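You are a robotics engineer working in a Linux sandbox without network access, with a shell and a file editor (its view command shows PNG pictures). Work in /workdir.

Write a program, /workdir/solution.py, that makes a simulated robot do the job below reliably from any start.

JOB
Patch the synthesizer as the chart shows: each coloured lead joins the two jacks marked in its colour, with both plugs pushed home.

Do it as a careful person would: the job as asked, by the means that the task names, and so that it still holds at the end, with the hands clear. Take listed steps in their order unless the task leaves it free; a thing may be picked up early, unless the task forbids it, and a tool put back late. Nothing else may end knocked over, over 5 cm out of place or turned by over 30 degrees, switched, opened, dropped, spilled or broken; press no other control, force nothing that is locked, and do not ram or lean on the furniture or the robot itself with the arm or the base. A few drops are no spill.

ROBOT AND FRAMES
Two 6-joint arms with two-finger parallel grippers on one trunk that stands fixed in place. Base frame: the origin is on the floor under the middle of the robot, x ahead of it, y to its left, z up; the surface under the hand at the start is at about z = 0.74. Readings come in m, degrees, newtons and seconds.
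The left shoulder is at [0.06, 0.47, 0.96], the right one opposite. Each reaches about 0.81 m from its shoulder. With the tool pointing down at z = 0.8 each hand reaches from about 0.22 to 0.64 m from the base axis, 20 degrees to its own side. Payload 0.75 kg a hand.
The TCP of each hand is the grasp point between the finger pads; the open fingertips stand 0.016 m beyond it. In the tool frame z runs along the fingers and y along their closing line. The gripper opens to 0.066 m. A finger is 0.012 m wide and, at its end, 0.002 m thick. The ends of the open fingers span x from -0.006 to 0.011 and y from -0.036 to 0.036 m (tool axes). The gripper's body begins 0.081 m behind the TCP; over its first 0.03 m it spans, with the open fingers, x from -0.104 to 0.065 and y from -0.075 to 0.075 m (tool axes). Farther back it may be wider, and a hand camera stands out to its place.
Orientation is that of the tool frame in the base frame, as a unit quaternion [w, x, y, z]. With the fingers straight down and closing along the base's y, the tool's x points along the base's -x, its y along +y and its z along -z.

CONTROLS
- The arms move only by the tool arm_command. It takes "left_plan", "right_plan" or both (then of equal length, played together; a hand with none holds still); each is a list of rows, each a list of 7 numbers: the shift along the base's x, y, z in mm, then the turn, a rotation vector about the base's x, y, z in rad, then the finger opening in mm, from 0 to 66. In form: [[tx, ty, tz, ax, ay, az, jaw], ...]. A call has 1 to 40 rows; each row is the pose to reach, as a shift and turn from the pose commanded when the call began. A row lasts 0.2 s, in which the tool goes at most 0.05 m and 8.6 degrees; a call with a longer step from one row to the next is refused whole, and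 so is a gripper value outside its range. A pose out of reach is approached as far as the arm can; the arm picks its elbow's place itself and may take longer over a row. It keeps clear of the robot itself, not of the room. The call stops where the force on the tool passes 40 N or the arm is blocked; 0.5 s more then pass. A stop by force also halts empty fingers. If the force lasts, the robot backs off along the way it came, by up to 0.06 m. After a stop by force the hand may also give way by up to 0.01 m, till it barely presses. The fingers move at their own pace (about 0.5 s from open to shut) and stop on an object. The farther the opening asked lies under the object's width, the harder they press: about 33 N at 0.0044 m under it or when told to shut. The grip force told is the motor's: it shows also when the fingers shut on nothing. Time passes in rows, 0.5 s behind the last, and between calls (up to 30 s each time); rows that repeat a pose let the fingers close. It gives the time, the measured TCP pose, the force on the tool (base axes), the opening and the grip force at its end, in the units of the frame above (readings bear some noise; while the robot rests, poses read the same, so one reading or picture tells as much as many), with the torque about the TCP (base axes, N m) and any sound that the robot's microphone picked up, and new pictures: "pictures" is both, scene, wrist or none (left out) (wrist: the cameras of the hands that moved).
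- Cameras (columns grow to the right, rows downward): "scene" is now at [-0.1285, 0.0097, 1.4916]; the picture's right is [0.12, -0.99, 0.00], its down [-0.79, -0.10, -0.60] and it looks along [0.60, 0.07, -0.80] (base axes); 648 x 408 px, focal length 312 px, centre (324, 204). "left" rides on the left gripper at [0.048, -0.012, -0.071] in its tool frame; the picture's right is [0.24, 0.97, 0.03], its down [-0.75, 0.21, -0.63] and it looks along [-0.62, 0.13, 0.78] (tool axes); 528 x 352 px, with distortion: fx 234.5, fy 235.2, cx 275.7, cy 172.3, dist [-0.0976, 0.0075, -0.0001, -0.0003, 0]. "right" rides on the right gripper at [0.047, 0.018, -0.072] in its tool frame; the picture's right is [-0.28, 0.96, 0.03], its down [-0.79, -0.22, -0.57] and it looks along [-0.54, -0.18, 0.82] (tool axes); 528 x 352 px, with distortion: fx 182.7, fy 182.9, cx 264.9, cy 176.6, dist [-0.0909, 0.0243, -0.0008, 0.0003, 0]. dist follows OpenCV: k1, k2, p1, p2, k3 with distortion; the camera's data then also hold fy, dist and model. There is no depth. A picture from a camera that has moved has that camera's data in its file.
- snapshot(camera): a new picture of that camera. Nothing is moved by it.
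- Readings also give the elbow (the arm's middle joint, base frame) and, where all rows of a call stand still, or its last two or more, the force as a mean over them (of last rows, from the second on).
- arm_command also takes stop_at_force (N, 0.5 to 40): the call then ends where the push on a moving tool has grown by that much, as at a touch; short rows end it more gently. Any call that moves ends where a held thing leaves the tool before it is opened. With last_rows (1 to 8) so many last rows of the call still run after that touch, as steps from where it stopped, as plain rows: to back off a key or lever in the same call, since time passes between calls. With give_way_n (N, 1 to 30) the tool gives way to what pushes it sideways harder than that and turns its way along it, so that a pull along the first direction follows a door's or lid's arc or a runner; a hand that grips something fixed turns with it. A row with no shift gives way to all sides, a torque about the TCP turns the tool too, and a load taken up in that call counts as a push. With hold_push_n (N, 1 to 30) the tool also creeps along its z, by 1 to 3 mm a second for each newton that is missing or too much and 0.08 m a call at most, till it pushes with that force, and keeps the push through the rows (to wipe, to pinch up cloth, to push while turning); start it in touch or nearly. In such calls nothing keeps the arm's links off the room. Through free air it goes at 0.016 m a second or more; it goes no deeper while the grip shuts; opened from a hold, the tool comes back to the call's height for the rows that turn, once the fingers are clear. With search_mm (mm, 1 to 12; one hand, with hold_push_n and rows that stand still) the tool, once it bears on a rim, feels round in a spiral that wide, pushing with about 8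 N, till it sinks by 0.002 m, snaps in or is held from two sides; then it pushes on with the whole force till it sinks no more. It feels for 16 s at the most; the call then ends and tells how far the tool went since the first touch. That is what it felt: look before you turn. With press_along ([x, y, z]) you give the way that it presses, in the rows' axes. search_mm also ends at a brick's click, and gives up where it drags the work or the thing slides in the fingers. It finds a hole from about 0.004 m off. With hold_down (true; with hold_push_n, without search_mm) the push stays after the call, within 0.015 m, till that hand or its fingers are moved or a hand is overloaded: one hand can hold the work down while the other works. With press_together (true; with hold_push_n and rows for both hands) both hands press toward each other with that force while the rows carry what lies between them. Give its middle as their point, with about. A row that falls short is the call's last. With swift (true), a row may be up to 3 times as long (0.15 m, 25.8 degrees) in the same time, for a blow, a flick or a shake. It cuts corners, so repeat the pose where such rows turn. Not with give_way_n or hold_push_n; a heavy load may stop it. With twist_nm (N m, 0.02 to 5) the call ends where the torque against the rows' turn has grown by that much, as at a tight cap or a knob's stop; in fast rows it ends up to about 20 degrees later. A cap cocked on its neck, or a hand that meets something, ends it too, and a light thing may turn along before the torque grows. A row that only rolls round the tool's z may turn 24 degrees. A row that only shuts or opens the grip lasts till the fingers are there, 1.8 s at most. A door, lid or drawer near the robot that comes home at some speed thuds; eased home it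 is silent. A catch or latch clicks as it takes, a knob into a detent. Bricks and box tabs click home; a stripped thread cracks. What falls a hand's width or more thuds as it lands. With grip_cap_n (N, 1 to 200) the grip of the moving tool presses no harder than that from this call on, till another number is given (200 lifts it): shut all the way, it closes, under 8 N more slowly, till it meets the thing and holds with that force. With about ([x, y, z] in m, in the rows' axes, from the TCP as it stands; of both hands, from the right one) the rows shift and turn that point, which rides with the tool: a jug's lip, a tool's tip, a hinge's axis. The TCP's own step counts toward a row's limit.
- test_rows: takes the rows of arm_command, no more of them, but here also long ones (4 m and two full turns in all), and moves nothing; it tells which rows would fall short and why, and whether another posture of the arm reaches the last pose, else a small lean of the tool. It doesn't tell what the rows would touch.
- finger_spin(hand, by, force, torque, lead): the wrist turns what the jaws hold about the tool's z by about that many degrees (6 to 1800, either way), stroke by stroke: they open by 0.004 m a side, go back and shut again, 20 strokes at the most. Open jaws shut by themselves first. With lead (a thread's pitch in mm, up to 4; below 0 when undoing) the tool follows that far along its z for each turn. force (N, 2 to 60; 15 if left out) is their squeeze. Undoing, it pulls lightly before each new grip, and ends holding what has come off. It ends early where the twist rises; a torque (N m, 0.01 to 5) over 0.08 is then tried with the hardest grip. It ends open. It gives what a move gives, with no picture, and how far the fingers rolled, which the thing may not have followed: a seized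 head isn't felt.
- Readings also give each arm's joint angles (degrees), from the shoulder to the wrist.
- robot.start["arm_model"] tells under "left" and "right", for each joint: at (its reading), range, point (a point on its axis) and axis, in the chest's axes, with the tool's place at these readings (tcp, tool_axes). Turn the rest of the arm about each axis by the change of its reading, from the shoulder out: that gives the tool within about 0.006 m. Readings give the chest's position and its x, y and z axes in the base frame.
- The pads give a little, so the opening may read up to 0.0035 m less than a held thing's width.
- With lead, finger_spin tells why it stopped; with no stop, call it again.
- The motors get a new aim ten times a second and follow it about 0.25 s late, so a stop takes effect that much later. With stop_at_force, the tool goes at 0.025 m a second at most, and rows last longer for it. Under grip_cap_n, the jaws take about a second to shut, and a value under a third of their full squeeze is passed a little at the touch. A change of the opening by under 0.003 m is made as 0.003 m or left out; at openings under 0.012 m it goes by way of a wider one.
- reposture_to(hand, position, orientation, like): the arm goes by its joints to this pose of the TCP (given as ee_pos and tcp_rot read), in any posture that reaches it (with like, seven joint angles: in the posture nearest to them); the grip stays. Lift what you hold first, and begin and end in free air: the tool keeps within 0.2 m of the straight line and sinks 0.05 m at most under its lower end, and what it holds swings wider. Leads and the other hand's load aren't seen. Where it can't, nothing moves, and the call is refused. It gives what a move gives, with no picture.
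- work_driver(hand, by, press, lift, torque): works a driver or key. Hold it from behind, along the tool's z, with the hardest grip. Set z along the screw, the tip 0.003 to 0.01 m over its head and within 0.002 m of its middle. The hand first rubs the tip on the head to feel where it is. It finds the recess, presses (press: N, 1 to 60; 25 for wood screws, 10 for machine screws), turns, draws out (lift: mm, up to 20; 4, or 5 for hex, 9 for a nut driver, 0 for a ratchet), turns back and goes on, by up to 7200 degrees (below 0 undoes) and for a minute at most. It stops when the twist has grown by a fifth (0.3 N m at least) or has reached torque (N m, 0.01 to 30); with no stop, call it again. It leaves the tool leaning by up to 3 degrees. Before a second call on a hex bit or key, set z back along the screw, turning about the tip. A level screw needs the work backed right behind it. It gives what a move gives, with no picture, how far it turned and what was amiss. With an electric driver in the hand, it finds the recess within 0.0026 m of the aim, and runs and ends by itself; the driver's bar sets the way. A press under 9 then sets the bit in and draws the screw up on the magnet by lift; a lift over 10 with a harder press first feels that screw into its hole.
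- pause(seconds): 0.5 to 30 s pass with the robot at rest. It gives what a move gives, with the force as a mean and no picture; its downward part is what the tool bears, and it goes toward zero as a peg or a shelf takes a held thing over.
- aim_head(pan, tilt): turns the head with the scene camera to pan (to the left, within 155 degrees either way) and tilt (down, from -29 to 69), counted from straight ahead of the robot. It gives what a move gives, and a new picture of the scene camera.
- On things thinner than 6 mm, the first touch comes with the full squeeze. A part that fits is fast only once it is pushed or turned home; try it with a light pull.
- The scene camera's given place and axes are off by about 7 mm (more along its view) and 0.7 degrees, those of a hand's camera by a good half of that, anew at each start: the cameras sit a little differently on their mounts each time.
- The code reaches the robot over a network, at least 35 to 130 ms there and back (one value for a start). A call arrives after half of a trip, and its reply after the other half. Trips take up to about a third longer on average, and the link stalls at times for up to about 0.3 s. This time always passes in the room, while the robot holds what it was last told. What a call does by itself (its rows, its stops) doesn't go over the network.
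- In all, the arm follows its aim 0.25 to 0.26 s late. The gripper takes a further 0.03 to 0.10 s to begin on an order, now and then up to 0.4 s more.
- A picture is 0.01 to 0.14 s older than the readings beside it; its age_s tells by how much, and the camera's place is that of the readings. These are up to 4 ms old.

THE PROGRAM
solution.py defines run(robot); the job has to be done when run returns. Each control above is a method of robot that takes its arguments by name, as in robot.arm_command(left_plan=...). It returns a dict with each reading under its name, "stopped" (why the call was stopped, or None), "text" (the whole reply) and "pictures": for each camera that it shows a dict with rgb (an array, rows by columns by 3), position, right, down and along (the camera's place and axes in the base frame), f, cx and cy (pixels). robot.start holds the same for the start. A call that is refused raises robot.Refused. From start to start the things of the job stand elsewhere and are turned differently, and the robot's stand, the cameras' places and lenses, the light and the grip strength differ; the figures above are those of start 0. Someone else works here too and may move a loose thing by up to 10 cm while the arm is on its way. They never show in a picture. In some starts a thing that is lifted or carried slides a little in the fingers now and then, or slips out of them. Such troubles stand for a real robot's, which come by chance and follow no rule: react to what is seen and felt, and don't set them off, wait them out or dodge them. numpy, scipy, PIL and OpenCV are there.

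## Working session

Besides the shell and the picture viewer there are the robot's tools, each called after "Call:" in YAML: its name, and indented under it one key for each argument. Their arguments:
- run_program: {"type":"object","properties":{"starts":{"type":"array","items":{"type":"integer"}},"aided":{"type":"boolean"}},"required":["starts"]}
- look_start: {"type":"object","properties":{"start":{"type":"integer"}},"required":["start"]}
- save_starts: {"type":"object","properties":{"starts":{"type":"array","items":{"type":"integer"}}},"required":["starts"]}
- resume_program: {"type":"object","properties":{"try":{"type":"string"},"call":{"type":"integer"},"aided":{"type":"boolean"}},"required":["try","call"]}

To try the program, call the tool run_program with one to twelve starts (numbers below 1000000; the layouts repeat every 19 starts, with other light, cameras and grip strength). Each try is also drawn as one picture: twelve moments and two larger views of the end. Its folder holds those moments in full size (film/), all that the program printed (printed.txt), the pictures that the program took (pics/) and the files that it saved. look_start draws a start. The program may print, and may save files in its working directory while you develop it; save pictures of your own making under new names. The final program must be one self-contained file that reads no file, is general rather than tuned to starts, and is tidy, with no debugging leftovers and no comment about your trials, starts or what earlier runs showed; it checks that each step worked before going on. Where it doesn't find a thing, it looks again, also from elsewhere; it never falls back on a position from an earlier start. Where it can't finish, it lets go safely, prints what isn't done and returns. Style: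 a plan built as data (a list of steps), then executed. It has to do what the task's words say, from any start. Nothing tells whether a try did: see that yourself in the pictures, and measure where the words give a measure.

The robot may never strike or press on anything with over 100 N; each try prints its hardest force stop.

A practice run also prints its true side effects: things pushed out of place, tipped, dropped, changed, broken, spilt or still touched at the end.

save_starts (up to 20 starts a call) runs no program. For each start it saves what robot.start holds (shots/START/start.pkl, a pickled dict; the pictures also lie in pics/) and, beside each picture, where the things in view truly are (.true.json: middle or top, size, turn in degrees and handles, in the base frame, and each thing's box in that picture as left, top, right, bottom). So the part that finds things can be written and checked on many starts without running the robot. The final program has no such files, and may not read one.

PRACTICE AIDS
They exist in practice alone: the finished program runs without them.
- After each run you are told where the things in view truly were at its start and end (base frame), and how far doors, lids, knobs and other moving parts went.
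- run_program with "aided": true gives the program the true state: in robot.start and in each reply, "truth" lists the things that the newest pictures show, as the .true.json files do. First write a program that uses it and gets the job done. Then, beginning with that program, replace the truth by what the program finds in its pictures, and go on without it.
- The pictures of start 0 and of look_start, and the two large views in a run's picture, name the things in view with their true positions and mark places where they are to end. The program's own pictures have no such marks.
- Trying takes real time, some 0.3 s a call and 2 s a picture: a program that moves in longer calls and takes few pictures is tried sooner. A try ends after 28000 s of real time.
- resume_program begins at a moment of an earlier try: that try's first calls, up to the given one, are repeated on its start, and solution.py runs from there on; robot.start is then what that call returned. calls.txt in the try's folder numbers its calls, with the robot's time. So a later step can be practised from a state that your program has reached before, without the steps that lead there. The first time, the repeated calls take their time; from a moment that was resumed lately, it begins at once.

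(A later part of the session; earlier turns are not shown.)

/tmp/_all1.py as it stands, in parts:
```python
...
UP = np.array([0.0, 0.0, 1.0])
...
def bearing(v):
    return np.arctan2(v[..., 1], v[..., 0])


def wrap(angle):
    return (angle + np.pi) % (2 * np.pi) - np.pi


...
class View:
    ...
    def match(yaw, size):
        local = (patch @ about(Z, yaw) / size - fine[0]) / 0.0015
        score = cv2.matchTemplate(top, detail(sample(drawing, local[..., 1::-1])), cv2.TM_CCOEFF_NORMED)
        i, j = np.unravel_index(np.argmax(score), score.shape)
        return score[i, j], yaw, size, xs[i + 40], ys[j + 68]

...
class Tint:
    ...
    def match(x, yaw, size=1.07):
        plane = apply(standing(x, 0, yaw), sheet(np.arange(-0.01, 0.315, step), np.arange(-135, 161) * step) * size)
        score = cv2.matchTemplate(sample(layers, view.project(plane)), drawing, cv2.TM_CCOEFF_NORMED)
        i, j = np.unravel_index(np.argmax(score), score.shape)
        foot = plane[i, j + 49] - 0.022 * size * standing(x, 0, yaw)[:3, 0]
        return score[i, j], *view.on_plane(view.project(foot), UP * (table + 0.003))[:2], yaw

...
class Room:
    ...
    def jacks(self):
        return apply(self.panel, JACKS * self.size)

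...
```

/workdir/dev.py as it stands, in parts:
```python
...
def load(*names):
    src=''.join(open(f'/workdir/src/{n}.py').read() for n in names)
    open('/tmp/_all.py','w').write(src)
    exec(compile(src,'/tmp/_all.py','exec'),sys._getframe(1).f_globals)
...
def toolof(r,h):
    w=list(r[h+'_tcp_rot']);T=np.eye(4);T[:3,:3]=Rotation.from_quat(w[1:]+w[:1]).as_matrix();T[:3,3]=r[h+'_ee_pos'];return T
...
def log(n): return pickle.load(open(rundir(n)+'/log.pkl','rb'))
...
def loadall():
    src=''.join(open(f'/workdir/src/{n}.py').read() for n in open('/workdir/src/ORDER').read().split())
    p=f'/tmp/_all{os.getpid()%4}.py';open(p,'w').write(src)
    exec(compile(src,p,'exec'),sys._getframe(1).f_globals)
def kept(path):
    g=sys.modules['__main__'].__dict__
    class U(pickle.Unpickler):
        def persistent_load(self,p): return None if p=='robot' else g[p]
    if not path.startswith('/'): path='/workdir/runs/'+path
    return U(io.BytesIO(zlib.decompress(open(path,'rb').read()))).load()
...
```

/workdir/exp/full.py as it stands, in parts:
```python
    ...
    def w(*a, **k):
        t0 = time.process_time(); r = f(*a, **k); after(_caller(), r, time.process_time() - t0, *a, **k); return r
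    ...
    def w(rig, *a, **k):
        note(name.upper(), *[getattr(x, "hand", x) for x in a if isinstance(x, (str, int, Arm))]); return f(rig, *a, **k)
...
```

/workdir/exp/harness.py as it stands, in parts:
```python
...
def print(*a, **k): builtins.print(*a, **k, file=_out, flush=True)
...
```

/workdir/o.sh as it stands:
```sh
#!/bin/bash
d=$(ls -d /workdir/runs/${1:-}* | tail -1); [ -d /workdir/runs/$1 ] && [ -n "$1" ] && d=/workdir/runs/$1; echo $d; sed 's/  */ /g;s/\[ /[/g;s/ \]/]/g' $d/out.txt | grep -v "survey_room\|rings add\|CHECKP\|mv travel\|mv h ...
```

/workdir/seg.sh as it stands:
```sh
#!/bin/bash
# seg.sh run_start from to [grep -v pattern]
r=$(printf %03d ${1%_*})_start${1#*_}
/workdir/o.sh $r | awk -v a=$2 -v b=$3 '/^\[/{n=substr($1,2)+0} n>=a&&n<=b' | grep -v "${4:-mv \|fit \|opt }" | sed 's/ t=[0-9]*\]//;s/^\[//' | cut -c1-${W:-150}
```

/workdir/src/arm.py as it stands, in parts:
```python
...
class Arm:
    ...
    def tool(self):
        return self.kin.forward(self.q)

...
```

```bash
cd /workdir && cat vw.py sc.py; python sc.py 2 29_0:last; ./seg.sh 29_2 650 677; ./seg.sh 29_3 128 140 "fit \|opt "
```

```text
from dev import *; loadall()
# vw.py cols scale run:n,n,a-b ...   views with fits drawn (scale 'z' = zoom on the fits)
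cols,s=int(sys.argv[1]),sys.argv[2];ims=[]
for spec in sys.argv[3:]:
    run,ns=spec.split(':');d=rundir(run) if run.isdigit() else '/workdir/runs/%03d_start%s'%(int(run.split('_')[0]),run.split('_')[1])
    V,F=pickle.load(open(d+'/views.pkl','rb'))
    for t in ns.split(','):
        if t=='last': sel=[max(V)]
        elif t[0].isdigit(): a,b=(t.split('-')*2)[:2];sel=[n for n in V if int(a)<=n<=int(b)]
        else: sel=[n for n in V if V[n]['who']==t]
        for n in sel:
            e=V[n];v=View({**e['picture'],'rgb':cv2.imdecode(e['picture']['rgb'],1)},e['place']);fs=[f for f in F if n in f['n']]
            lab='%s:%d %s %s '%(run,n,e['cam'][0],e['who'][:9])+' '.join('%.2f'%f['scores'][f['n'].index(n)] for f in fs[-4:])
            if s=='z':
                if fs: ims.append(drawplug(v,fs[-1]['plug'],1.0,256,lab))
                continue
            im=v.rgb;k=float(s);flip=im.shape[0]==352
            if flip: M=np.array([[-k,0,527*k],[0,-k,351*k]])
            else: c=v.project([.5,.06,.79]);M=np.array([[1.6*k,0,k*(264-1.6*c[0])],[0,1.6*k,k*(176-1.6*c[1])]])
            im=cv2.warpAffine(im,M,(int(528*k),int(352*k)),flags=cv2.INTER_CUBIC)
            for f in fs:
                P=outline(v.eye,f['plug'][None,:3,3],f['plug'][None,:3,2],1.0,MARKS)[0][0]
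                for q in v.project(P)@M[:,:2].T+M[:,2]: cv2.circle(im,tuple(int(x) for x in q),0,(0,255,255),-1)
            cv2.putText(im,lab,(4,13),0,.42,(255,255,0),1);ims.append(im)
grid(ims,cols)
from dev import *; loadall()
# sc.py cols run:n|who|last ... : head pictures zoomed on the synth
ims=[]
for spec in sys.argv[2:]:
  run,ns=spec.split(':');shot,V,F,rig=views(run);S=[n for n in V if V[n]['cam']=='scene']
  for t in ns.split(','):
    if t[0].isdigit(): a,b=(t.split('-')*2)[:2];sel=[n for n in S if int(a)<=n<=int(b)]
    elif t=='last': sel=S[-1:]
    else: sel=[n for n in S if V[n]['who']==t][1:]
    for n in sel:
        v=shot(n,colour='red').view;c=v.project(rig.room.panel[:3,3]+[.02,0,.04]);k=2.0;M=np.array([[k,0,200-k*c[0]],[0,k,140-k*c[1]]])
        im=cv2.warpAffine((255*(v.rgb/255.)**.75).astype(np.uint8),M,(400,270),flags=cv2.INTER_CUBIC);cv2.putText(im,run.split('_')[-1]+':'+str(n),(3,264),0,.45,(255,255,0),1)
        ims.append(im)
grid(ims,int(sys.argv[1]))
650 grip r 0 5.3 F -3 -10 2
650 closed held -16.8 0.0 2.7 phi 70.5
650 PLUG_IN left purple 20
653 held seen held 9.0 -0.1 23.0 phi 21.8 lat -0.7 slid 0.2 0.94
655 rings see_jacks 5
657 rings see_jacks 4
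657 aim held 9.0 -0.1 23.0 phi 21.8 fix -0.7 1.3 0.3 tip -0.3 -0.5 11.2
658 @ dry -0.0 -0.5 5.7 F 0 -0 4
659 @ dip -0.2 -0.4 -1.4 F 0 -0 4
660 @ press 6.0 () SNAP 0.2 0.7 -1.9 lean -0.0 -0.1 F -2 5 3
661 @ deep 0.4 0.2 -8.2 9.0
661 @ press 9.0 () SNAP 0.4 0.2 -8.2 lean 0.0 0.0 F -3 3 4
662 @ press 14.0 (0.0,) 0.6 -0.3 -18.3 lean 0.1 0.1 F 4 -4 11
663 @ press 14.0 (0.0,) 0.5 -0.1 -19.2 lean -0.1 -0.1 F 4 -4 13
664 @ press 18.0 (0.0,) 0.8 -0.2 -26.3 lean 0.1 0.1 F 2 -1 17
665 @ press 18.0 (0.0,) 0.2 -0.3 -28.1 lean 0.1 -0.0 F 3 -3 20
666 @ press 22.0 (np.float64(0.0),) 0.7 -0.5 -29.9 lean 0.0 -0.3 F 3 -5 26
667 @ press 26.0 (np.float64(0.0),) 0.5 -0.6 -30.8 lean -0.1 -0.3 F 2 -2 32
668 @ press 25.904361667042664 (np.float64(0.0),) 0.5 -0.5 -31.3 lean -0.0 -0.2 F -6 10 30
669 @ press 25.075867945886344 (np.float64(0.015),) 0.6 -0.6 -32.0 lean -0.0 -0.3 F 3 -6 27
670 @ press 29.075867945886344 (np.float64(0.015),) 0.5 -0.3 -35.2 lean 0.0 -0.1 F 4 -8 29
671 @ press 29.075867945886344 (np.float64(0.015),) 0.3 -0.6 -35.7 lean -0.0 -0.2 F 2 -6 30
672 @ press 30.0 (np.float64(0.03),) 0.3 -0.7 -35.9 lean -0.1 -0.3 F 4 -7 32
673 @ press 29.271266446744384 (0.03,) 0.3 -0.6 -35.8 lean -0.1 -0.2 F 2 -7 32
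674 @ press 28.65700576219107 (0.03,) 0.4 -0.4 -35.9 lean 0.1 -0.1 F 2 -6 30
675 @ press 0.0 () 0.2 -0.3 -35.4 lean -0.2 -0.4 F 3 -2 -0
NOT SNAPPED purple 20
676 grip l 23 22.8 F 3 -3 -1
677 HAND_OVER right purple
128 @ deep -2.2 0.6 -13.5 9.0
128 @ press 9.0 () -2.2 0.6 -13.5 lean -0.5 0.1 F 2 -1 9
129 @ press 14.0 (0.0,) -1.5 0.7 -20.0 lean -0.4 0.2 F 1 0 17
130 @ press 14.0 (0.0,) -1.1 0.7 -26.6 lean -0.2 0.3 F 3 -2 17
131 >> ['heard: snap']
131 @ press 14.0 (0.0,) SNAP -0.6 1.1 -29.9 lean -0.1 0.4 F -0 -1 19
132 @ press 0.0 () SNAP -0.3 0.5 -30.4 lean -0.1 0.2 F -4 1 0
133 grip l 23 22.8 F 2 -0 -1
134 mv plug_in l 546 164 907 e 1.8 0.2 -3.2 F 10 -7 -3 o 22.8
134 HAND_OVER right red
135 >> ['stopped in row 11 (left hand): the force on the tool passed its limit at 40 N (the readings are from after the stop); the commanded pose is n
TROUBLE a move was stopped: stopped in row 11 (left hand): the force on the tool passed its limit at 40 N (the readings are from after the stop); the 
135 RECOVER
137 HAND_OVER right red
138 >> ['stopped in row 5 (left hand): the force on the tool passed its limit at 40 N (the readings are from after the stop); the commanded pose is no
TROUBLE a move was stopped: stopped in row 5 (left hand): the force on the tool passed its limit at 40 N (the readings are from after the stop); the c
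138 RECOVER
140 HAND_OVER right red
```

View /workdir/v/a.png

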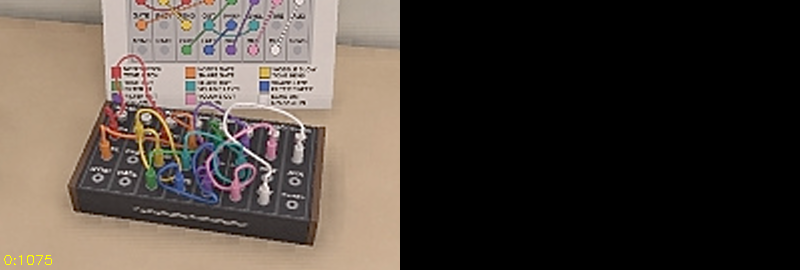

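```bash
cd /workdir && ./seg.sh 29_0 258 284; ./seg.sh 29_5 127 138;  cat runs/029_start0/printed.txt | head; ls runs/029_start0/film; python vw.py 2 1 29_0:256,258 29_2:655,657
```

```text
258 rings see_jacks 4
260 rings see_jacks 4
260 aim held 5.5 0.2 25.1 phi 21.2 fix 0.5 -0.2 -0.6 tip 0.5 -0.2 11.1
261 @ dry -0.2 0.5 5.9 F 1 -1 2
262 @ dip 2.7 -0.7 3.2 F 2 0 6
263 @ press 6.0 () SNAP 2.4 1.6 0.6 lean 0.6 0.0 F 4 -2 5
264 @ press 9.0 () SNAP 3.4 1.0 0.2 lean 0.7 0.1 F -5 5 12
265 @ deep 3.4 0.7 0.4 12.0
266 @ press 12.0 () SNAP 3.4 0.7 0.4 lean 0.9 -0.1 F 6 -5 10
267 @ dry 0.3 1.4 3.4 F 2 -2 3
268 @ dry -0.8 0.4 1.9 F 5 -4 2
269 @ dry -0.3 0.0 4.1 F 3 -2 2
270 @ dry -0.6 0.0 4.8 F 5 -4 1
271 @ dry -0.2 -0.4 6.2 F 3 -2 2
272 @ dip 1.7 0.1 2.9 F 0 -0 2
273 @ press 6.0 () SNAP -1.4 1.2 -0.7 lean -0.6 0.1 F -3 3 2
274 @ deep -1.5 0.3 -10.1 9.0
274 @ press 9.0 () SNAP -1.5 0.3 -10.1 lean -0.7 0.2 F 1 -1 5
275 @ press 14.0 (0.0,) -1.5 -0.0 -17.8 lean -0.3 -0.1 F 10 -9 11
276 @ press 14.0 (0.0,) -0.9 -0.1 -26.0 lean -0.3 0.1 F -1 1 11
277 @ press 14.0 (0.0,) 0.6 -0.9 -27.4 lean 0.2 -0.2 F -0 -1 19
278 @ press 18.0 (np.float64(0.0),) 0.5 -1.0 -27.7 lean 0.1 -0.2 F 0 -2 21
279 @ press 22.0 (np.float64(0.0),) 0.8 -0.8 -28.6 lean 0.1 -0.2 F -10 7 26
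280 @ press 25.056779723050855 (np.float64(0.0),) 0.7 -0.8 -29.0 lean 0.1 -0.1 F -10 7 28
281 >> ['heard: snap']
281 @ press 26.305356991736456 (np.float64(0.015),) SNAP 0.5 -1.1 -31.9 lean 0.1 -0.0 F 7 -7 25
282 @ press 0.0 () SNAP 0.2 -0.3 -30.9 lean -0.2 -0.1 F -8 6 3
283 grip l 23 23.0 F 0 -2 2
284 PICK_UP yellow left
127 @ dip 0.7 -2.3 0.3 F -0 0 8
128 @ press 6.0 () 0.7 -2.3 0.3 lean -0.2 -0.3 F -0 -1 8
129 @ press 9.0 () 0.7 -2.3 0.3 lean -0.2 -0.3 F 0 2 8
130 @ deep -2.1 0.4 -6.2 12.0
130 @ press 12.0 () -2.1 0.4 -6.2 lean -1.0 0.4 F 3 -1 3
131 @ press 14.0 (0.0,) -2.2 0.7 -16.5 lean -0.7 0.3 F 3 -3 11
132 @ press 14.0 (0.0,) -0.4 -0.2 -19.0 lean -0.3 0.2 F -3 1 20
133 @ press 14.0 (0.0,) 0.0 -0.1 -20.0 lean -0.2 0.1 F -4 2 23
134 @ press 18.0 (np.float64(0.0),) 0.3 -0.1 -23.7 lean -0.3 0.4 F -6 8 22
135 @ press 18.0 (np.float64(0.0),) -0.3 0.2 -31.9 lean -0.3 0.3 F 0 1 18
136 >> ['heard: snap']
136 @ press 18.0 (np.float64(0.0),) SNAP 0.4 0.2 -36.4 lean -0.4 0.3 F -4 3 25
137 @ press 0.0 () SNAP 0.2 0.1 -35.9 lean -0.2 0.0 F 0 -2 -1
138 grip l 23 22.8 F 4 -3 -2
00_0s.png
01_83s.png
02_156s.png
03_234s.png
04_401s.png
05_561s.png
06_757s.png
07_959s.png
08_1227s.png
09_1329s.png
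10_1501s.png
11_1564s.png
```

View /workdir/v/a.png

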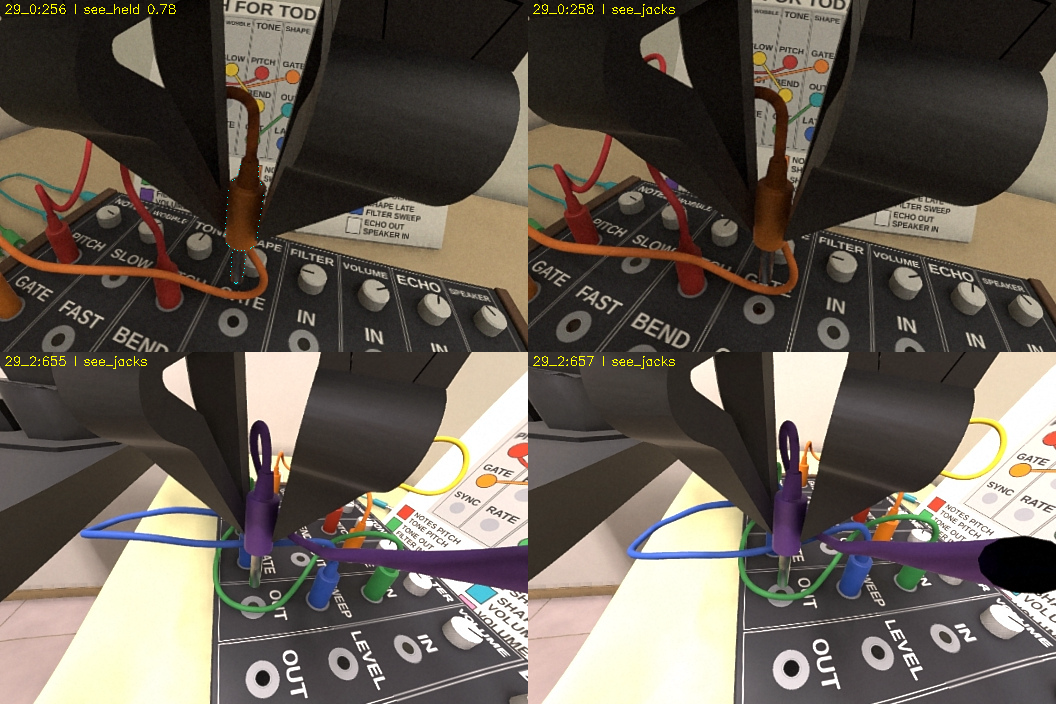

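```bash
cd /workdir && python sc.py 4 29_0:overlook 29_2:overlook && cp v/a.png v/b.png && python sc.py 4 29_5:overlook 29_8:overlook
```

```text
(no output)
```

View /workdir/v/b.png

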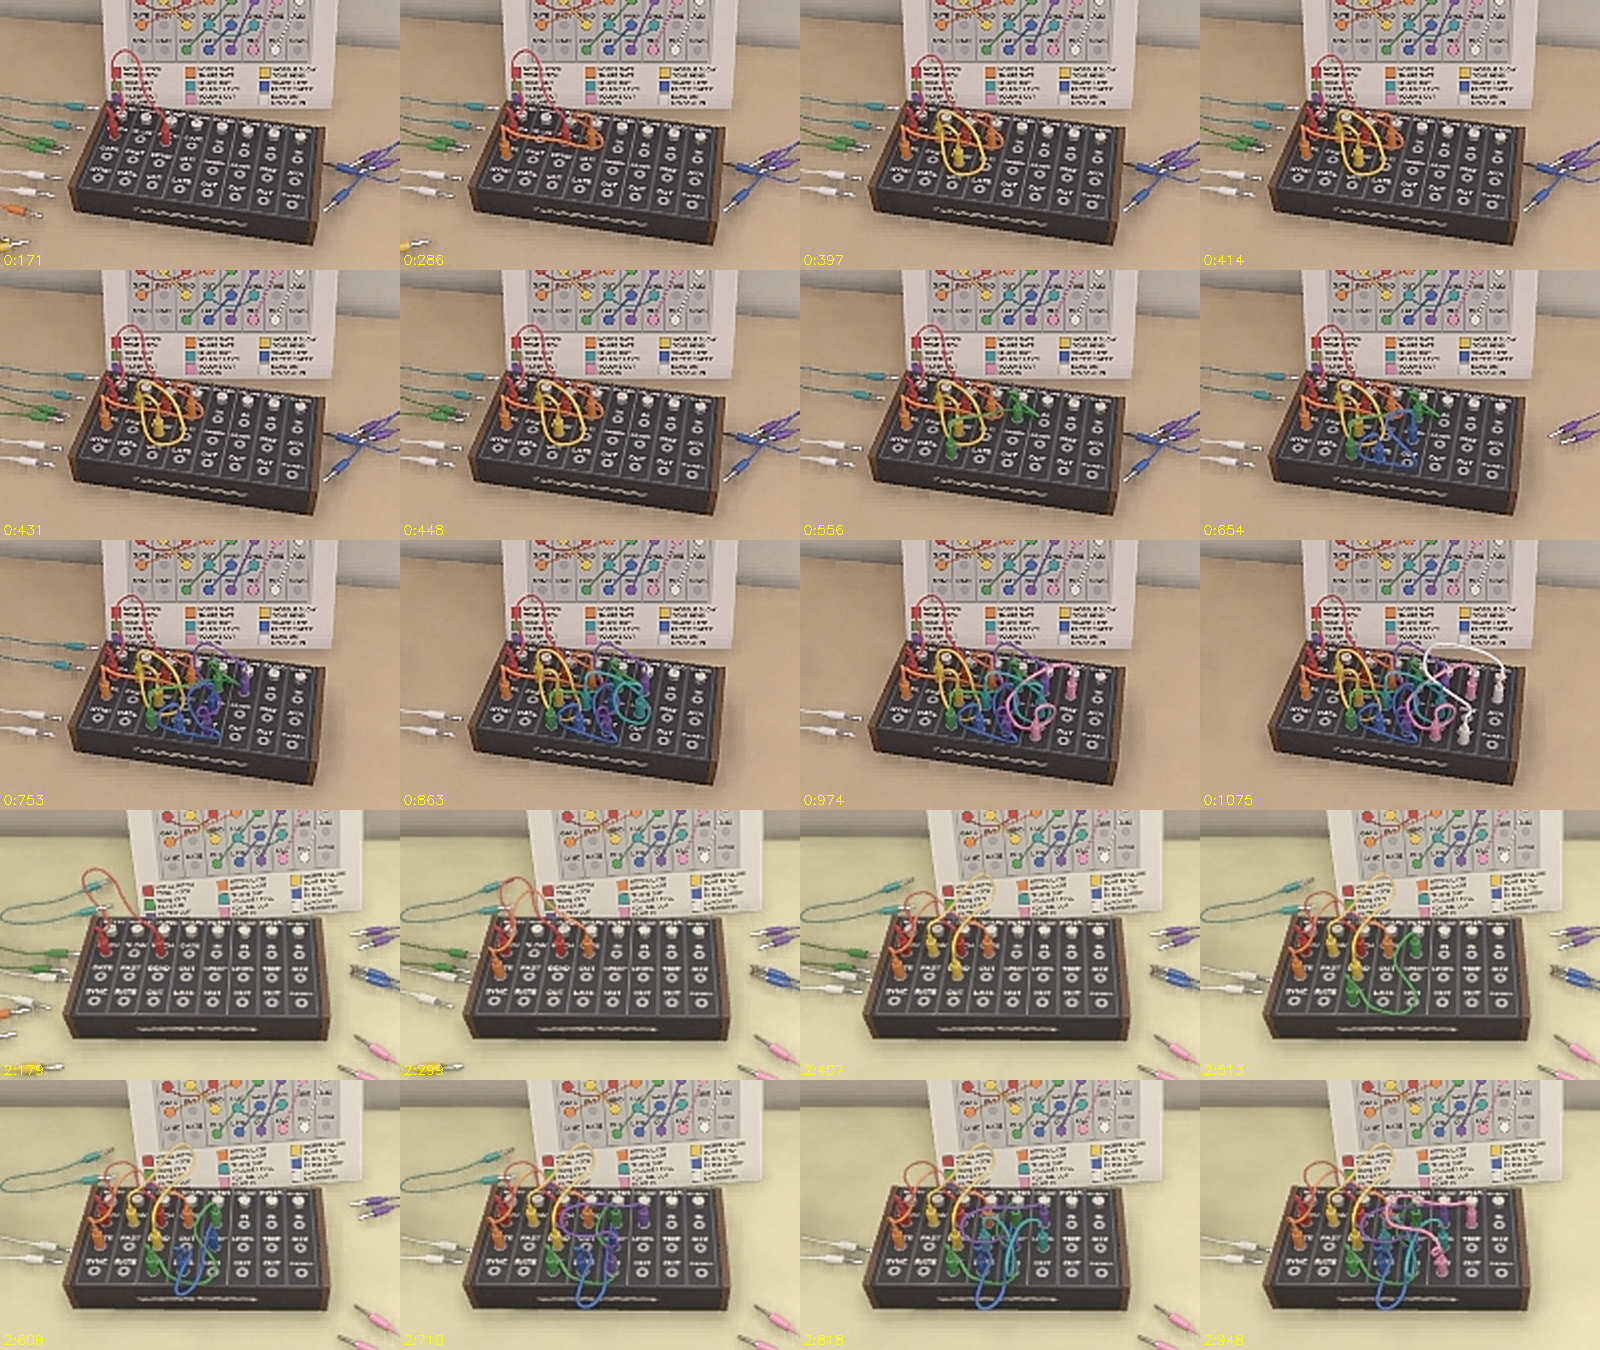

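View /workdir/v/a.png

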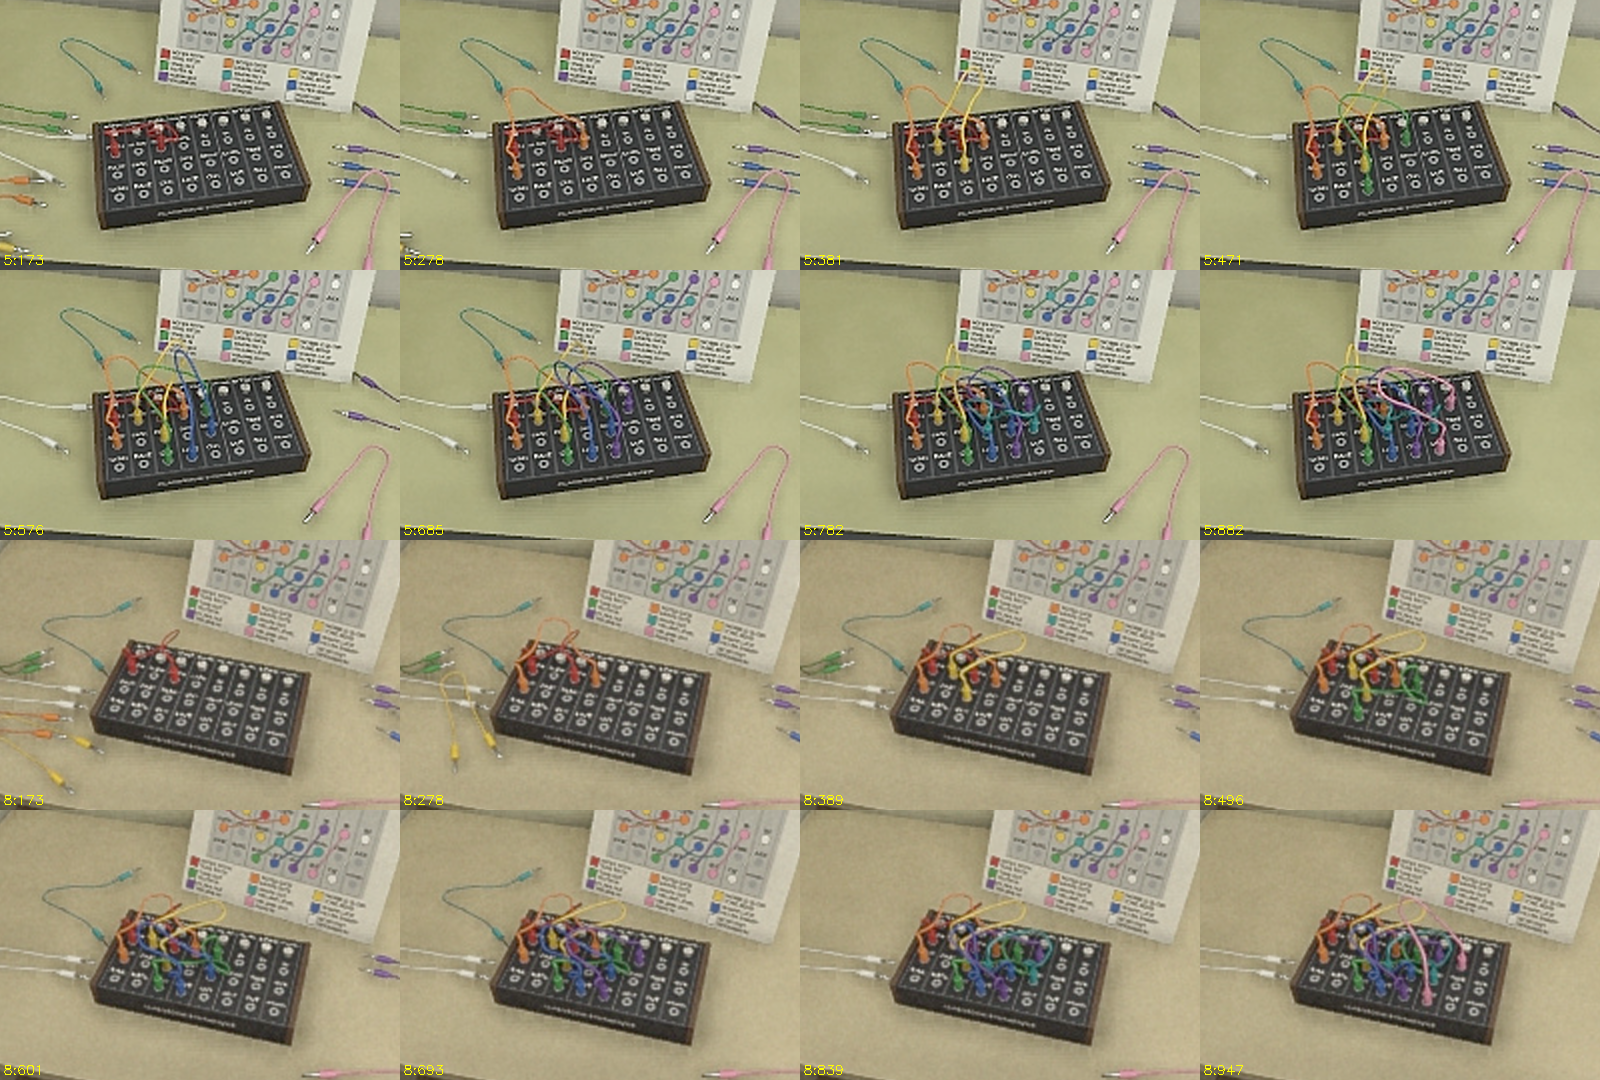

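```bash
cd /workdir && cat dev.py | head -60; sed -n 1,200p src/kin.py | grep -n "def \|^[A-Z_]* =" ; sed -n '/^def leaning/,/^$/p;/^class Kinematics/,$p' src/kin.py
```

```text
import pickle,glob,os,sys
def load(*names):
    src=''.join(open(f'/workdir/src/{n}.py').read() for n in names)
    open('/tmp/_all.py','w').write(src)
    exec(compile(src,'/tmp/_all.py','exec'),sys._getframe(1).f_globals)
import numpy as np,cv2
from scipy.spatial.transform import Rotation
np.set_printoptions(precision=4,suppress=True,linewidth=200)
def toolof(r,h):
    w=list(r[h+'_tcp_rot']);T=np.eye(4);T[:3,:3]=Rotation.from_quat(w[1:]+w[:1]).as_matrix();T[:3,3]=r[h+'_ee_pos'];return T
def rundir(n): return glob.glob(f'/workdir/runs/{int(n):03d}_*')[0]
def log(n): return pickle.load(open(rundir(n)+'/log.pkl','rb'))
def save(name,rgb): cv2.imwrite('/workdir/v/'+name+'.png',np.ascontiguousarray(rgb[...,::-1]) if rgb.ndim==3 else rgb)
def logof(name): return pickle.load(open('/workdir/runs/'+name+'/log.pkl','rb'))
import zlib,io
def loadall():
    src=''.join(open(f'/workdir/src/{n}.py').read() for n in open('/workdir/src/ORDER').read().split())
    p=f'/tmp/_all{os.getpid()%4}.py';open(p,'w').write(src)
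    exec(compile(src,p,'exec'),sys._getframe(1).f_globals)
def kept(path):
    g=sys.modules['__main__'].__dict__
    class U(pickle.Unpickler):
        def persistent_load(self,p): return None if p=='robot' else g[p]
    if not path.startswith('/'): path='/workdir/runs/'+path
    return U(io.BytesIO(zlib.decompress(open(path,'rb').read()))).load()
rad=np.radians
def drawplug(view,plug,size,px=300,label='',span=.05):
    g=sys.modules['__main__'].__dict__
    P,_=g['outline'](view.eye,plug[None,:3,3],plug[None,:3,2],size,g['MARKS']);p=view.project(P[0])
    c=view.project(plug[:3,3]-.004*plug[:3,2]);half=max(np.abs(p-c).max()*1.35,20)
    k=px/2/half;sg=-1 if view.rgb.shape[0]==352 else 1
    M=np.array([[sg*k,0,px/2-sg*k*c[0]],[0,sg*k,px/2-sg*k*c[1]]])
    im=cv2.warpAffine(view.rgb,M,(px,px),flags=cv2.INTER_CUBIC)
    for q in p@M[:,:2].T+M[:,2]: cv2.circle(im,tuple(int(round(x*16)) for x in q),16,(0,255,255),-1,cv2.LINE_AA,4)
    cv2.putText(im,label,(3,12),0,.4,(255,255,0),1)
    return im
def grid(ims,cols,name='a'):
    ims=list(ims)
    while len(ims)%cols: ims.append(ims[0]*0)
    save(name,np.vstack([np.hstack(ims[i:i+cols]) for i in range(0,len(ims),cols)]))
def oldrig(s):
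    "a rig from the survey checkpoints of run 008, in the new form"
    g=sys.modules['__main__'].__dict__
    rig,sv=kept(f'008_start{s}/state_95.bin')[:2]
    rig.arms=[rig.arms['left'],rig.arms['right']];room=rig.room=g['Room'](sv.__dict__['panel'],sv.__dict__['size'])
    v=kept(f'008_start{s}/keep_73_scene.bin');rig.head_picture=v.picture;rig.head_error=np.linalg.inv(v.told)@v.place
    rig.head_tint=g['Tint']();rig.head_tint.learn(v,room.panel,room.size)
    room.chart,room.chart_size,_=g['find_chart'](v,rig.head_tint,room.table)
    for a,n in zip(rig.arms,('87_scanleft','92_scanright')):
        a.hold=a.held=None;a.tint=g['Tint']();a.tint.learn(kept(f'008_start{s}/keep_{n}.bin'),room.panel,room.size);a.reading=g['parked'](a)-a.offset
    return rig
PAIRS={'red': (0, 2), 'orange': (3, 8), 'yellow': (1, 10), 'green': (4, 18), 'teal': (11, 13), 'blue': (12, 19), 'purple': (5, 20), 'pink': (6, 21), 'white': (7, 22)}
def views(run):
    "({n: View}, entries, fits, rig) of a run"
    g=sys.modules['__main__'].__dict__;run=str(run)
    d=rundir(run) if run.isdigit() else '/workdir/runs/%03d_start%s'%(int(run.split('_')[0]),run.split('_')[1])
    V,F=pickle.load(open(d+'/views.pkl','rb'))
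    class L(dict):
        def __missing__(s,n): e=V[n];s[n]=g['View']({**e['picture'],'rgb':cv2.imdecode(e['picture']['rgb'],1)},e['place']);return s[n]
    rig=kept(sorted(glob.glob(d+'/state_*'),key=lambda p:int(p.split('_')[-1][:-4]))[0])[0];W=L()
11:UP = np.array([0.0, 0.0, 1.0])
12:LEVEL = np.array([1.0, 1.0, 0.0])
20:def length(v):
24:def unit(v):
28:def dot(a, b):
32:def vector(x, y, z):
36:def heading(angle):
40:def bearing(v):
44:def wrap(angle):
48:def turn(spin):
52:def rotvec(matrix):
56:def about(axis, angle):
64:def pose(rotation=np.eye(3), position=np.zeros(3)):
70:def inverse(t):
74:def apply(t, points):
79:def shifted(t, shift):
83:def nudged(t, change):
88:def frame(z, x):
94:def leaning(azimuth, tilt):
99:def sheet(xs, ys, z=0.0):
103:def box_gap(points, low, high):
109:def excess(value, limit, scale):
114:def minimise(cost, centres, spread, count=600, rounds=8):
131:    def __init__(self, model, chest):
142:    def read(self, degrees):
145:    def chain(self, q):
153:    def forward(self, q):
156:    def solve(self, tool):
168:    def leeway(self, q):
173:    def strain(self, q):
177:    def axes(self, q):
184:    def torques(self, q, point, force):
188:    def weight(self, q):
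def leaning(azimuth, tilt):
    """Tool axes with the fingers `tilt` off straight down toward `azimuth`, camera underneath."""
    return about(Z, azimuth) @ about(Y, np.pi - tilt)

class Kinematics:
    """One arm as waist, shoulder, elbow and a z-y-z wrist; angles in radians, one set or many."""
    USED = [0, 1, 3, 4, 5, 6]

    def __init__(self, model, chest):
        point = apply(chest, np.array(model["point"])[self.USED])
        flip = np.sign(model["axis"][0][2])
        self.sign = np.array([flip, 1, 1, flip, 1, flip])
        self.range = np.sort(np.radians(model["range"])[self.USED] * self.sign[:, None])
        q = self.read(model["at"])
        self.shoulder = point[1]
        self.upper = (about(Z, q[0]) @ about(Y, q[1])).T @ (point[2] - point[1]) * [1, 0, 1]
        self.fore = length(point[4] - point[2])
        self.hand = length(apply(chest, model["tcp"]) - point[4])

    def read(self, degrees):
        return np.radians(degrees)[self.USED] * self.sign

    def chain(self, q):
        r = about(Z, q[..., 0]) @ about(Y, q[..., 1])
        elbow = self.shoulder + r @ self.upper
        r = r @ about(Y, q[..., 2])
        wrist = elbow + r[..., 2] * self.fore
        r = r @ about(Z, q[..., 3]) @ about(Y, q[..., 4]) @ about(Z, q[..., 5])
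        return elbow, wrist, pose(r, wrist + r[..., 2] * self.hand)

    def forward(self, q):
        return self.chain(q)[2]

    def solve(self, tool):
        """Joint angles, elbow up, for tool poses; beyond the arm's reach the elbow's angle leaves its range."""
        d = tool[..., :3, 3] - tool[..., :3, 2] * self.hand - self.shoulder
        a, b = length(self.upper), self.fore
        c = np.clip(length(d), abs(a - b) + 1e-3, a + b - 1e-6)
        crook = np.arctan2(self.upper[0], self.upper[2])
        lift = np.arctan2(length(d[..., :2]), d[..., 2]) - np.arccos((a * a + c * c - b * b) / (2 * a * c)) - crook
        elbow = np.pi - np.arccos((a * a + b * b - c * c) / (2 * a * b)) + crook - 3 * (length(d) - c)
        r = about(Y, -lift - elbow) @ about(Z, -bearing(d)) @ tool[..., :3, :3]
        return np.stack([bearing(d), lift, elbow, bearing(r[..., 2]), np.arccos(np.clip(r[..., 2, 2], -1, 1)),
                         np.arctan2(r[..., 2, 1], -r[..., 2, 0])], -1)

    def leeway(self, q):
        """How far each joint is from its ends, a stretched elbow and a straight wrist; negative if too near."""
        low = np.maximum(self.range[:, 0] + 0.15, [-9, -9, 0.5, -9, 0.22, -9])
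        return np.minimum(q - low, self.range[:, 1] - 0.15 - q)

    def strain(self, q):
        leeway = self.leeway(q)
        return np.sum(excess(-leeway, -0.3, 0.25) + excess(-leeway, -0.08, 0.015), axis=-1)

    def axes(self, q):
        elbow, wrist, tool = self.chain(q)
        waist = about(Z, q[0])
        forearm = waist @ about(Y, q[1] + q[2]) @ about(Z, q[3])
        return (np.array([UP, waist[:, 1], waist[:, 1], forearm[:, 2], forearm[:, 1], tool[:3, 2]]),
                np.array([self.shoulder, self.shoulder, elbow, wrist, wrist, wrist]))

    def torques(self, q, point, force):
        axes, pivots = self.axes(q)
        return dot(axes, np.cross(point - pivots, force))

    def weight(self, q):
        """Rough torques (N m) of the arm's own weight."""
        elbow, wrist, tool = self.chain(q)
        out = np.zeros(6)
        for newtons, point, joints in ((7.8, 0.3 * self.shoulder + 0.7 * elbow, 2), (7.2, 0.37 * elbow + 0.63 * wrist, 3),
                                       (6.5, apply(tool, [-0.01, 0, -0.1]), 6)):
            out[:joints] += self.torques(q, point, -UP * newtons)[:joints]
        return out
```

```bash
cd /workdir && cat > tw.py <<'EOF'
from dev import *; loadall(); import re
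# tw.py RUN : twist of each lead
D=np.degrees
def hd(arm): return bearing(np.cross(arm.tool[:3,1],UP))
for d in sorted(glob.glob('/workdir/runs/%03d_start*'%int(sys.argv[1])),key=lambda p:int(p.split('start')[1])):
    L={n:r for n,_,_,r in pickle.load(open(d+'/log.pkl','rb'))};ev=[]
    for l in open(d+'/out.txt'):
        m=re.match(r'\[(\d+) t=\d+\] PLUG_IN (\w+) (\w+) (\d+)',l)
        if m: ev.append([int(m[1]),m[2],m[3],int(m[4]),None])
        m=re.match(r'\[(\d+) t=\d+\]   @ press 0.0',l)
        if m: ev[-1][4]=bearing(np.cross(toolof(L[int(m[1])],ev[-1][1])[:3,1],UP))
    ev=[e for e in ev if e[4] is not None]
    for e1,e2 in zip(ev[::2],ev[1::2]):
        r0,plan=kept(d+'/state_%d.bin'%e1[0]);r1=kept(d+'/state_%d.bin'%e2[0])[0];i=e1[1]=='right';w=r0.arms[i]
        a0,b0,a1,b1=hd(w),hd(r0.arms[1-i]),hd(r1.arms[i]),hd(r1.arms[1-i])
        if not r0.arms[1-i].hold: continue
        off=((r0.arms[1-i].tool@r0.arms[1-i].held)-(w.tool@w.held))[:3,3];de=wrap(bearing(off)-a0)
        psi=bearing(r0.room.jacks[e2[3]]-r0.room.jacks[e1[3]]);psi=wrap(psi+w.side*np.pi/2)-w.side*np.pi/2
        print(d.split('start')[1],e1[1][0],e1[2][:3],e1[3],e2[3],'a0 %4.0f b0 %4.0f d %4.0f a1 %4.0f b1 %4.0f f %4.0f %4.0f psi %4.0f twist %4.0f'%tuple(D([a0,b0,de,a1,b1,e1[4],e2[4],psi,e1[4]+e2[4]-2*psi+2*de+a0-b0-a1+b1])))
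print(D(w.kin.range).T)
EOF
python tw.py 29
```

```text
0 l red 0 2 a0  -35 b0   37 d   54 a1  -56 b1   92 f   -5   -4 psi  -94 twist  362
0 l ora 8 3 a0  -41 b0   28 d   18 a1  -48 b1   97 f   15   -1 psi  -74 twist  274
0 l yel 1 10 a0  -42 b0   31 d    6 a1  -46 b1   96 f  -51  -52 psi -142 twist  263
0 l gre 18 4 a0  -42 b0   21 d  -14 a1  -54 b1   98 f   43   -9 psi  -46 twist  188
0 l blu 19 12 a0  -41 b0   39 d   46 a1  -40 b1  104 f   38   10 psi  -46 twist  298
0 l pur 20 5 a0  -38 b0   37 d   67 a1  -49 b1   98 f   32  -10 psi  -29 twist  286
0 l tea 11 13 a0  -42 b0   31 d    9 a1  -43 b1  103 f   -5  -12 psi  -94 twist  261
0 r pin 6 21 a0   41 b0  -25 d  -15 a1   64 b1  -85 f   43   55 psi  151 twist -317
0 r whi 7 22 a0   29 b0  -31 d  -49 a1   61 b1  -87 f   41   58 psi  151 twist -389
2 l red 0 2 a0  -35 b0   34 d   62 a1  -49 b1   97 f    0   -1 psi  -86 twist  373
2 l ora 8 3 a0  -46 b0   95 d   35 a1  -48 b1   95 f   19   20 psi  -66 twist  240
2 l yel 1 10 a0  -44 b0   34 d   36 a1  -46 b1  100 f  -49  -56 psi -133 twist  303
2 l gre 18 4 a0  -42 b0   31 d   32 a1  -47 b1  103 f   47   39 psi  -38 twist  301
2 l blu 19 12 a0  -43 b0   35 d   53 a1  -47 b1  101 f   47   47 psi  -38 twist  348
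2 l pur 20 5 a0  -42 b0   35 d   44 a1  -50 b1   92 f   66   23 psi  -20 twist  282
2 l tea 11 13 a0  -42 b0   32 d   30 a1  -50 b1   96 f   -0   -0 psi  -86 twist  304
2 l pin 21 6 a0  -42 b0   90 d   58 a1 -102 b1   41 f   56    0 psi  -20 twist  225
5 l red 0 2 a0  -25 b0  101 d   44 a1  -47 b1   99 f   15   14 psi  -76 twist  290
5 l ora 8 3 a0  -33 b0  111 d   22 a1  -41 b1  106 f   34   24 psi  -56 twist  217
5 l yel 1 10 a0  -32 b0   97 d   37 a1  -52 b1   98 f  -20  -30 psi -124 twist  292
5 r gre 4 18 a0   16 b0  -99 d  -60 a1   60 b1  -89 f   59   60 psi  152 twist -338
5 r blu 12 19 a0   35 b0  -97 d  -58 a1   40 b1 -108 f   61   60 psi  152 twist -316
5 r pur 5 20 a0   29 b0  -99 d  -37 a1   64 b1  -84 f   78   78 psi  169 twist -276
5 r tea 13 11 a0   17 b0  -95 d  -69 a1   98 b1  -42 f   28   24 psi  104 twist -322
5 r pin 6 21 a0   36 b0 -101 d  -34 a1   34 b1 -109 f   79   79 psi  169 twist -255
6 l red 0 2 a0  -33 b0   33 d   54 a1  -42 b1  107 f   -3   -3 psi  -89 twist  364
8 l red 0 2 a0  -30 b0   88 d   64 a1  -47 b1  100 f   -4   -5 psi  -99 twist  346
8 l ora 8 3 a0  -35 b0  102 d   33 a1  -48 b1   97 f   15   15 psi  -79 twist  264
8 l yel 1 10 a0  -39 b0  108 d   -4 a1  -51 b1   97 f  -52  -52 psi -147 twist  183
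8 l gre 18 4 a0  -36 b0   93 d   11 a1  -47 b1   98 f   43   29 psi  -52 twist  215
8 l blu 19 12 a0  -24 b0   95 d   38 a1  -49 b1   98 f   43   41 psi  -52 twist  291
8 l pur 20 5 a0  -30 b0   95 d   57 a1  -47 b1   98 f   60   22 psi  -34 twist  284
8 l tea 11 13 a0  -34 b0   99 d   28 a1  -37 b1  112 f   -5   -3 psi  -99 twist  262
8 r pin 6 21 a0   20 b0  -97 d  -33 a1   98 b1  -47 f   54   55 psi  146 twist -277
[[-175. -104.    2. -175. -105. -175.]
 [ 175.   70.  178.  175.  126.  175.]]
```

```bash
cd /workdir && python vw.py 3 0.9 29_3:118-126 && ./seg.sh 29_3 113 121 "fit " && python - <<'EOF'
import cv2,glob,numpy as np
f=sorted(glob.glob('/workdir/runs/029_start3/film/*'));print([x.split('/')[-1] for x in f])
ims=[cv2.imread(x) for x in f[-5:-1]];print(ims[0].shape)
cv2.imwrite('/workdir/v/b.png',np.vstack([np.hstack(ims[:2]),np.hstack(ims[2:])]))
EOF
grep "^\[13[345] " runs/029_start3/out.txt | cut -c1-100
```

```text
115 swing 0.3 1.0 -0.8 0.3
116 mv take r 419 149 917 e -1.4 -0.1 1.7 F -5 -12 2 o 38.0
117 grip r 0 5.0 F -4 -8 3
117 closed held -14.7 -0.0 2.7 phi 68.3
117 PLUG_IN left red 0
117 opt plan_waiting 0.0 0.49 0.04 0.95 -0.30 0.30 1.30 cpu 0.1
119 mv take_aim l 567 159 906 e -0.6 1.7 1.1 F -3 2 2 o 12.8
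120 held seen held 5.4 -0.0 25.4 phi 23.7 lat 0.1 slid 0.0 0.90
121 mv take_aim l 568 159 889 e 0.2 0.9 2.3 F 2 1 3 o 12.8
['00_0s.png', '01_18s.png', '02_29s.png', '03_49s.png', '04_70s.png', '05_92s.png', '06_102s.png', '07_115s.png', '08_140s.png', '09_166s.png', '10_186s.png', '11_216s.png']
(400, 640, 3)
[133 t=194]   grip l 23 22.8 F 2 -0 -1
[134 t=197]   mv plug_in l 546 164 907 e 1.8 0.2 -3.2 F 10 -7 -3 o 22.8
[134 t=197] HAND_OVER right red
[134 t=197]   opt plan_meeting 0.8 0.41 0.09 1.00 -0.04 0.03 1.78 -0.83 0.42 cpu 0.2
[135 t=200]    >> ['stopped in row 11 (left hand): the force on the tool passed its limit at 40 N (t
[135 t=200] RECOVER
```

View /workdir/v/a.png

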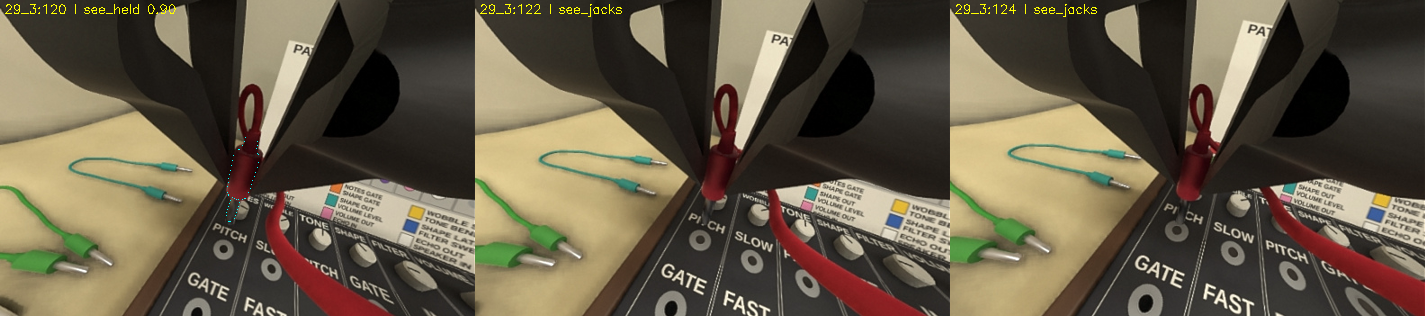

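View /workdir/v/b.png

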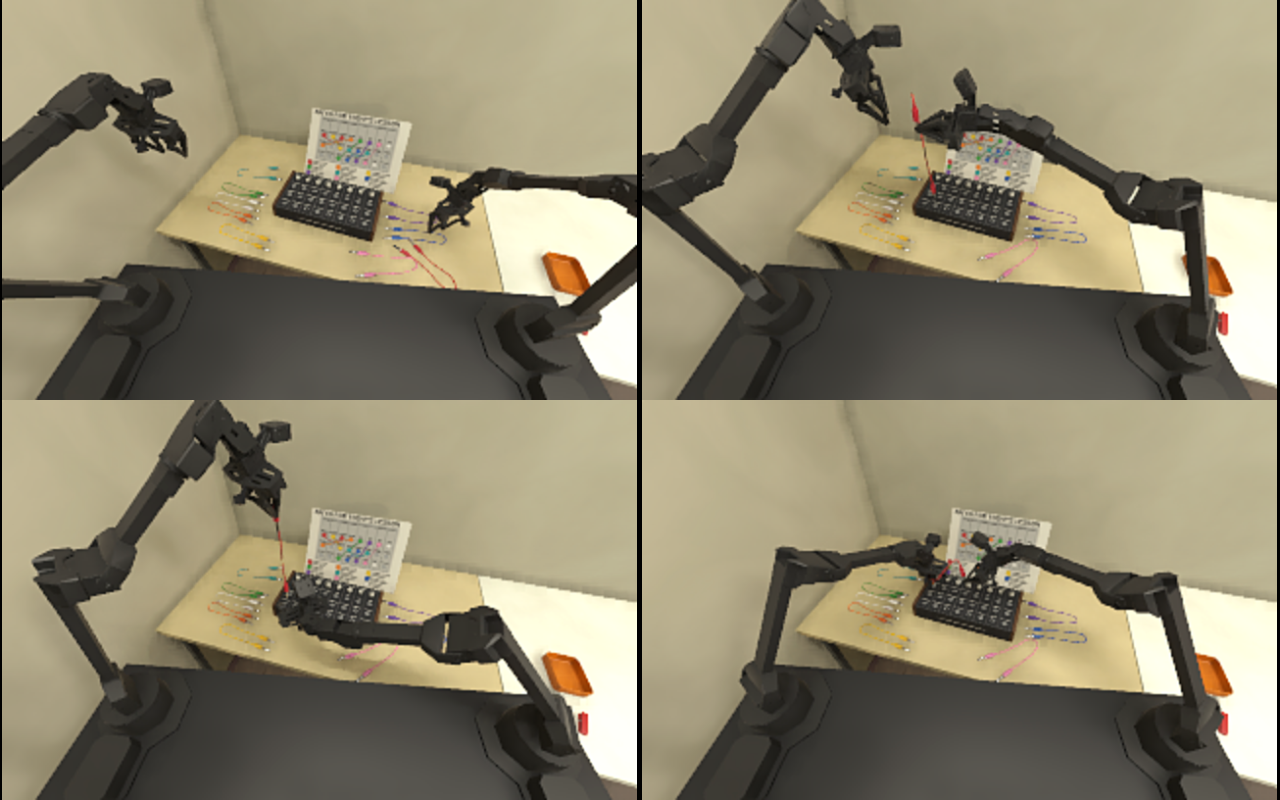

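```bash
cd /workdir && python - <<'EOF'
import cv2,glob,numpy as np
im=cv2.imread('/workdir/runs/029_start3/film.png');print(im.shape)
a=cv2.imread('/workdir/runs/029_start3/film/11_216s.png')[40:240,130:400];b=cv2.imread('/workdir/runs/029_start3/film/10_186s.png')[90:190,220:355]
cv2.imwrite('/workdir/v/b.png',(255*(np.hstack([cv2.resize(a,None,fx=2.4,fy=2.4,interpolation=cv2.INTER_CUBIC),cv2.resize(b,None,fx=4.8,fy=4.8,interpolation=cv2.INTER_CUBIC)])/255.)**.7).astype(np.uint8))
EOF
```

```text
(1000, 1280, 3)
```

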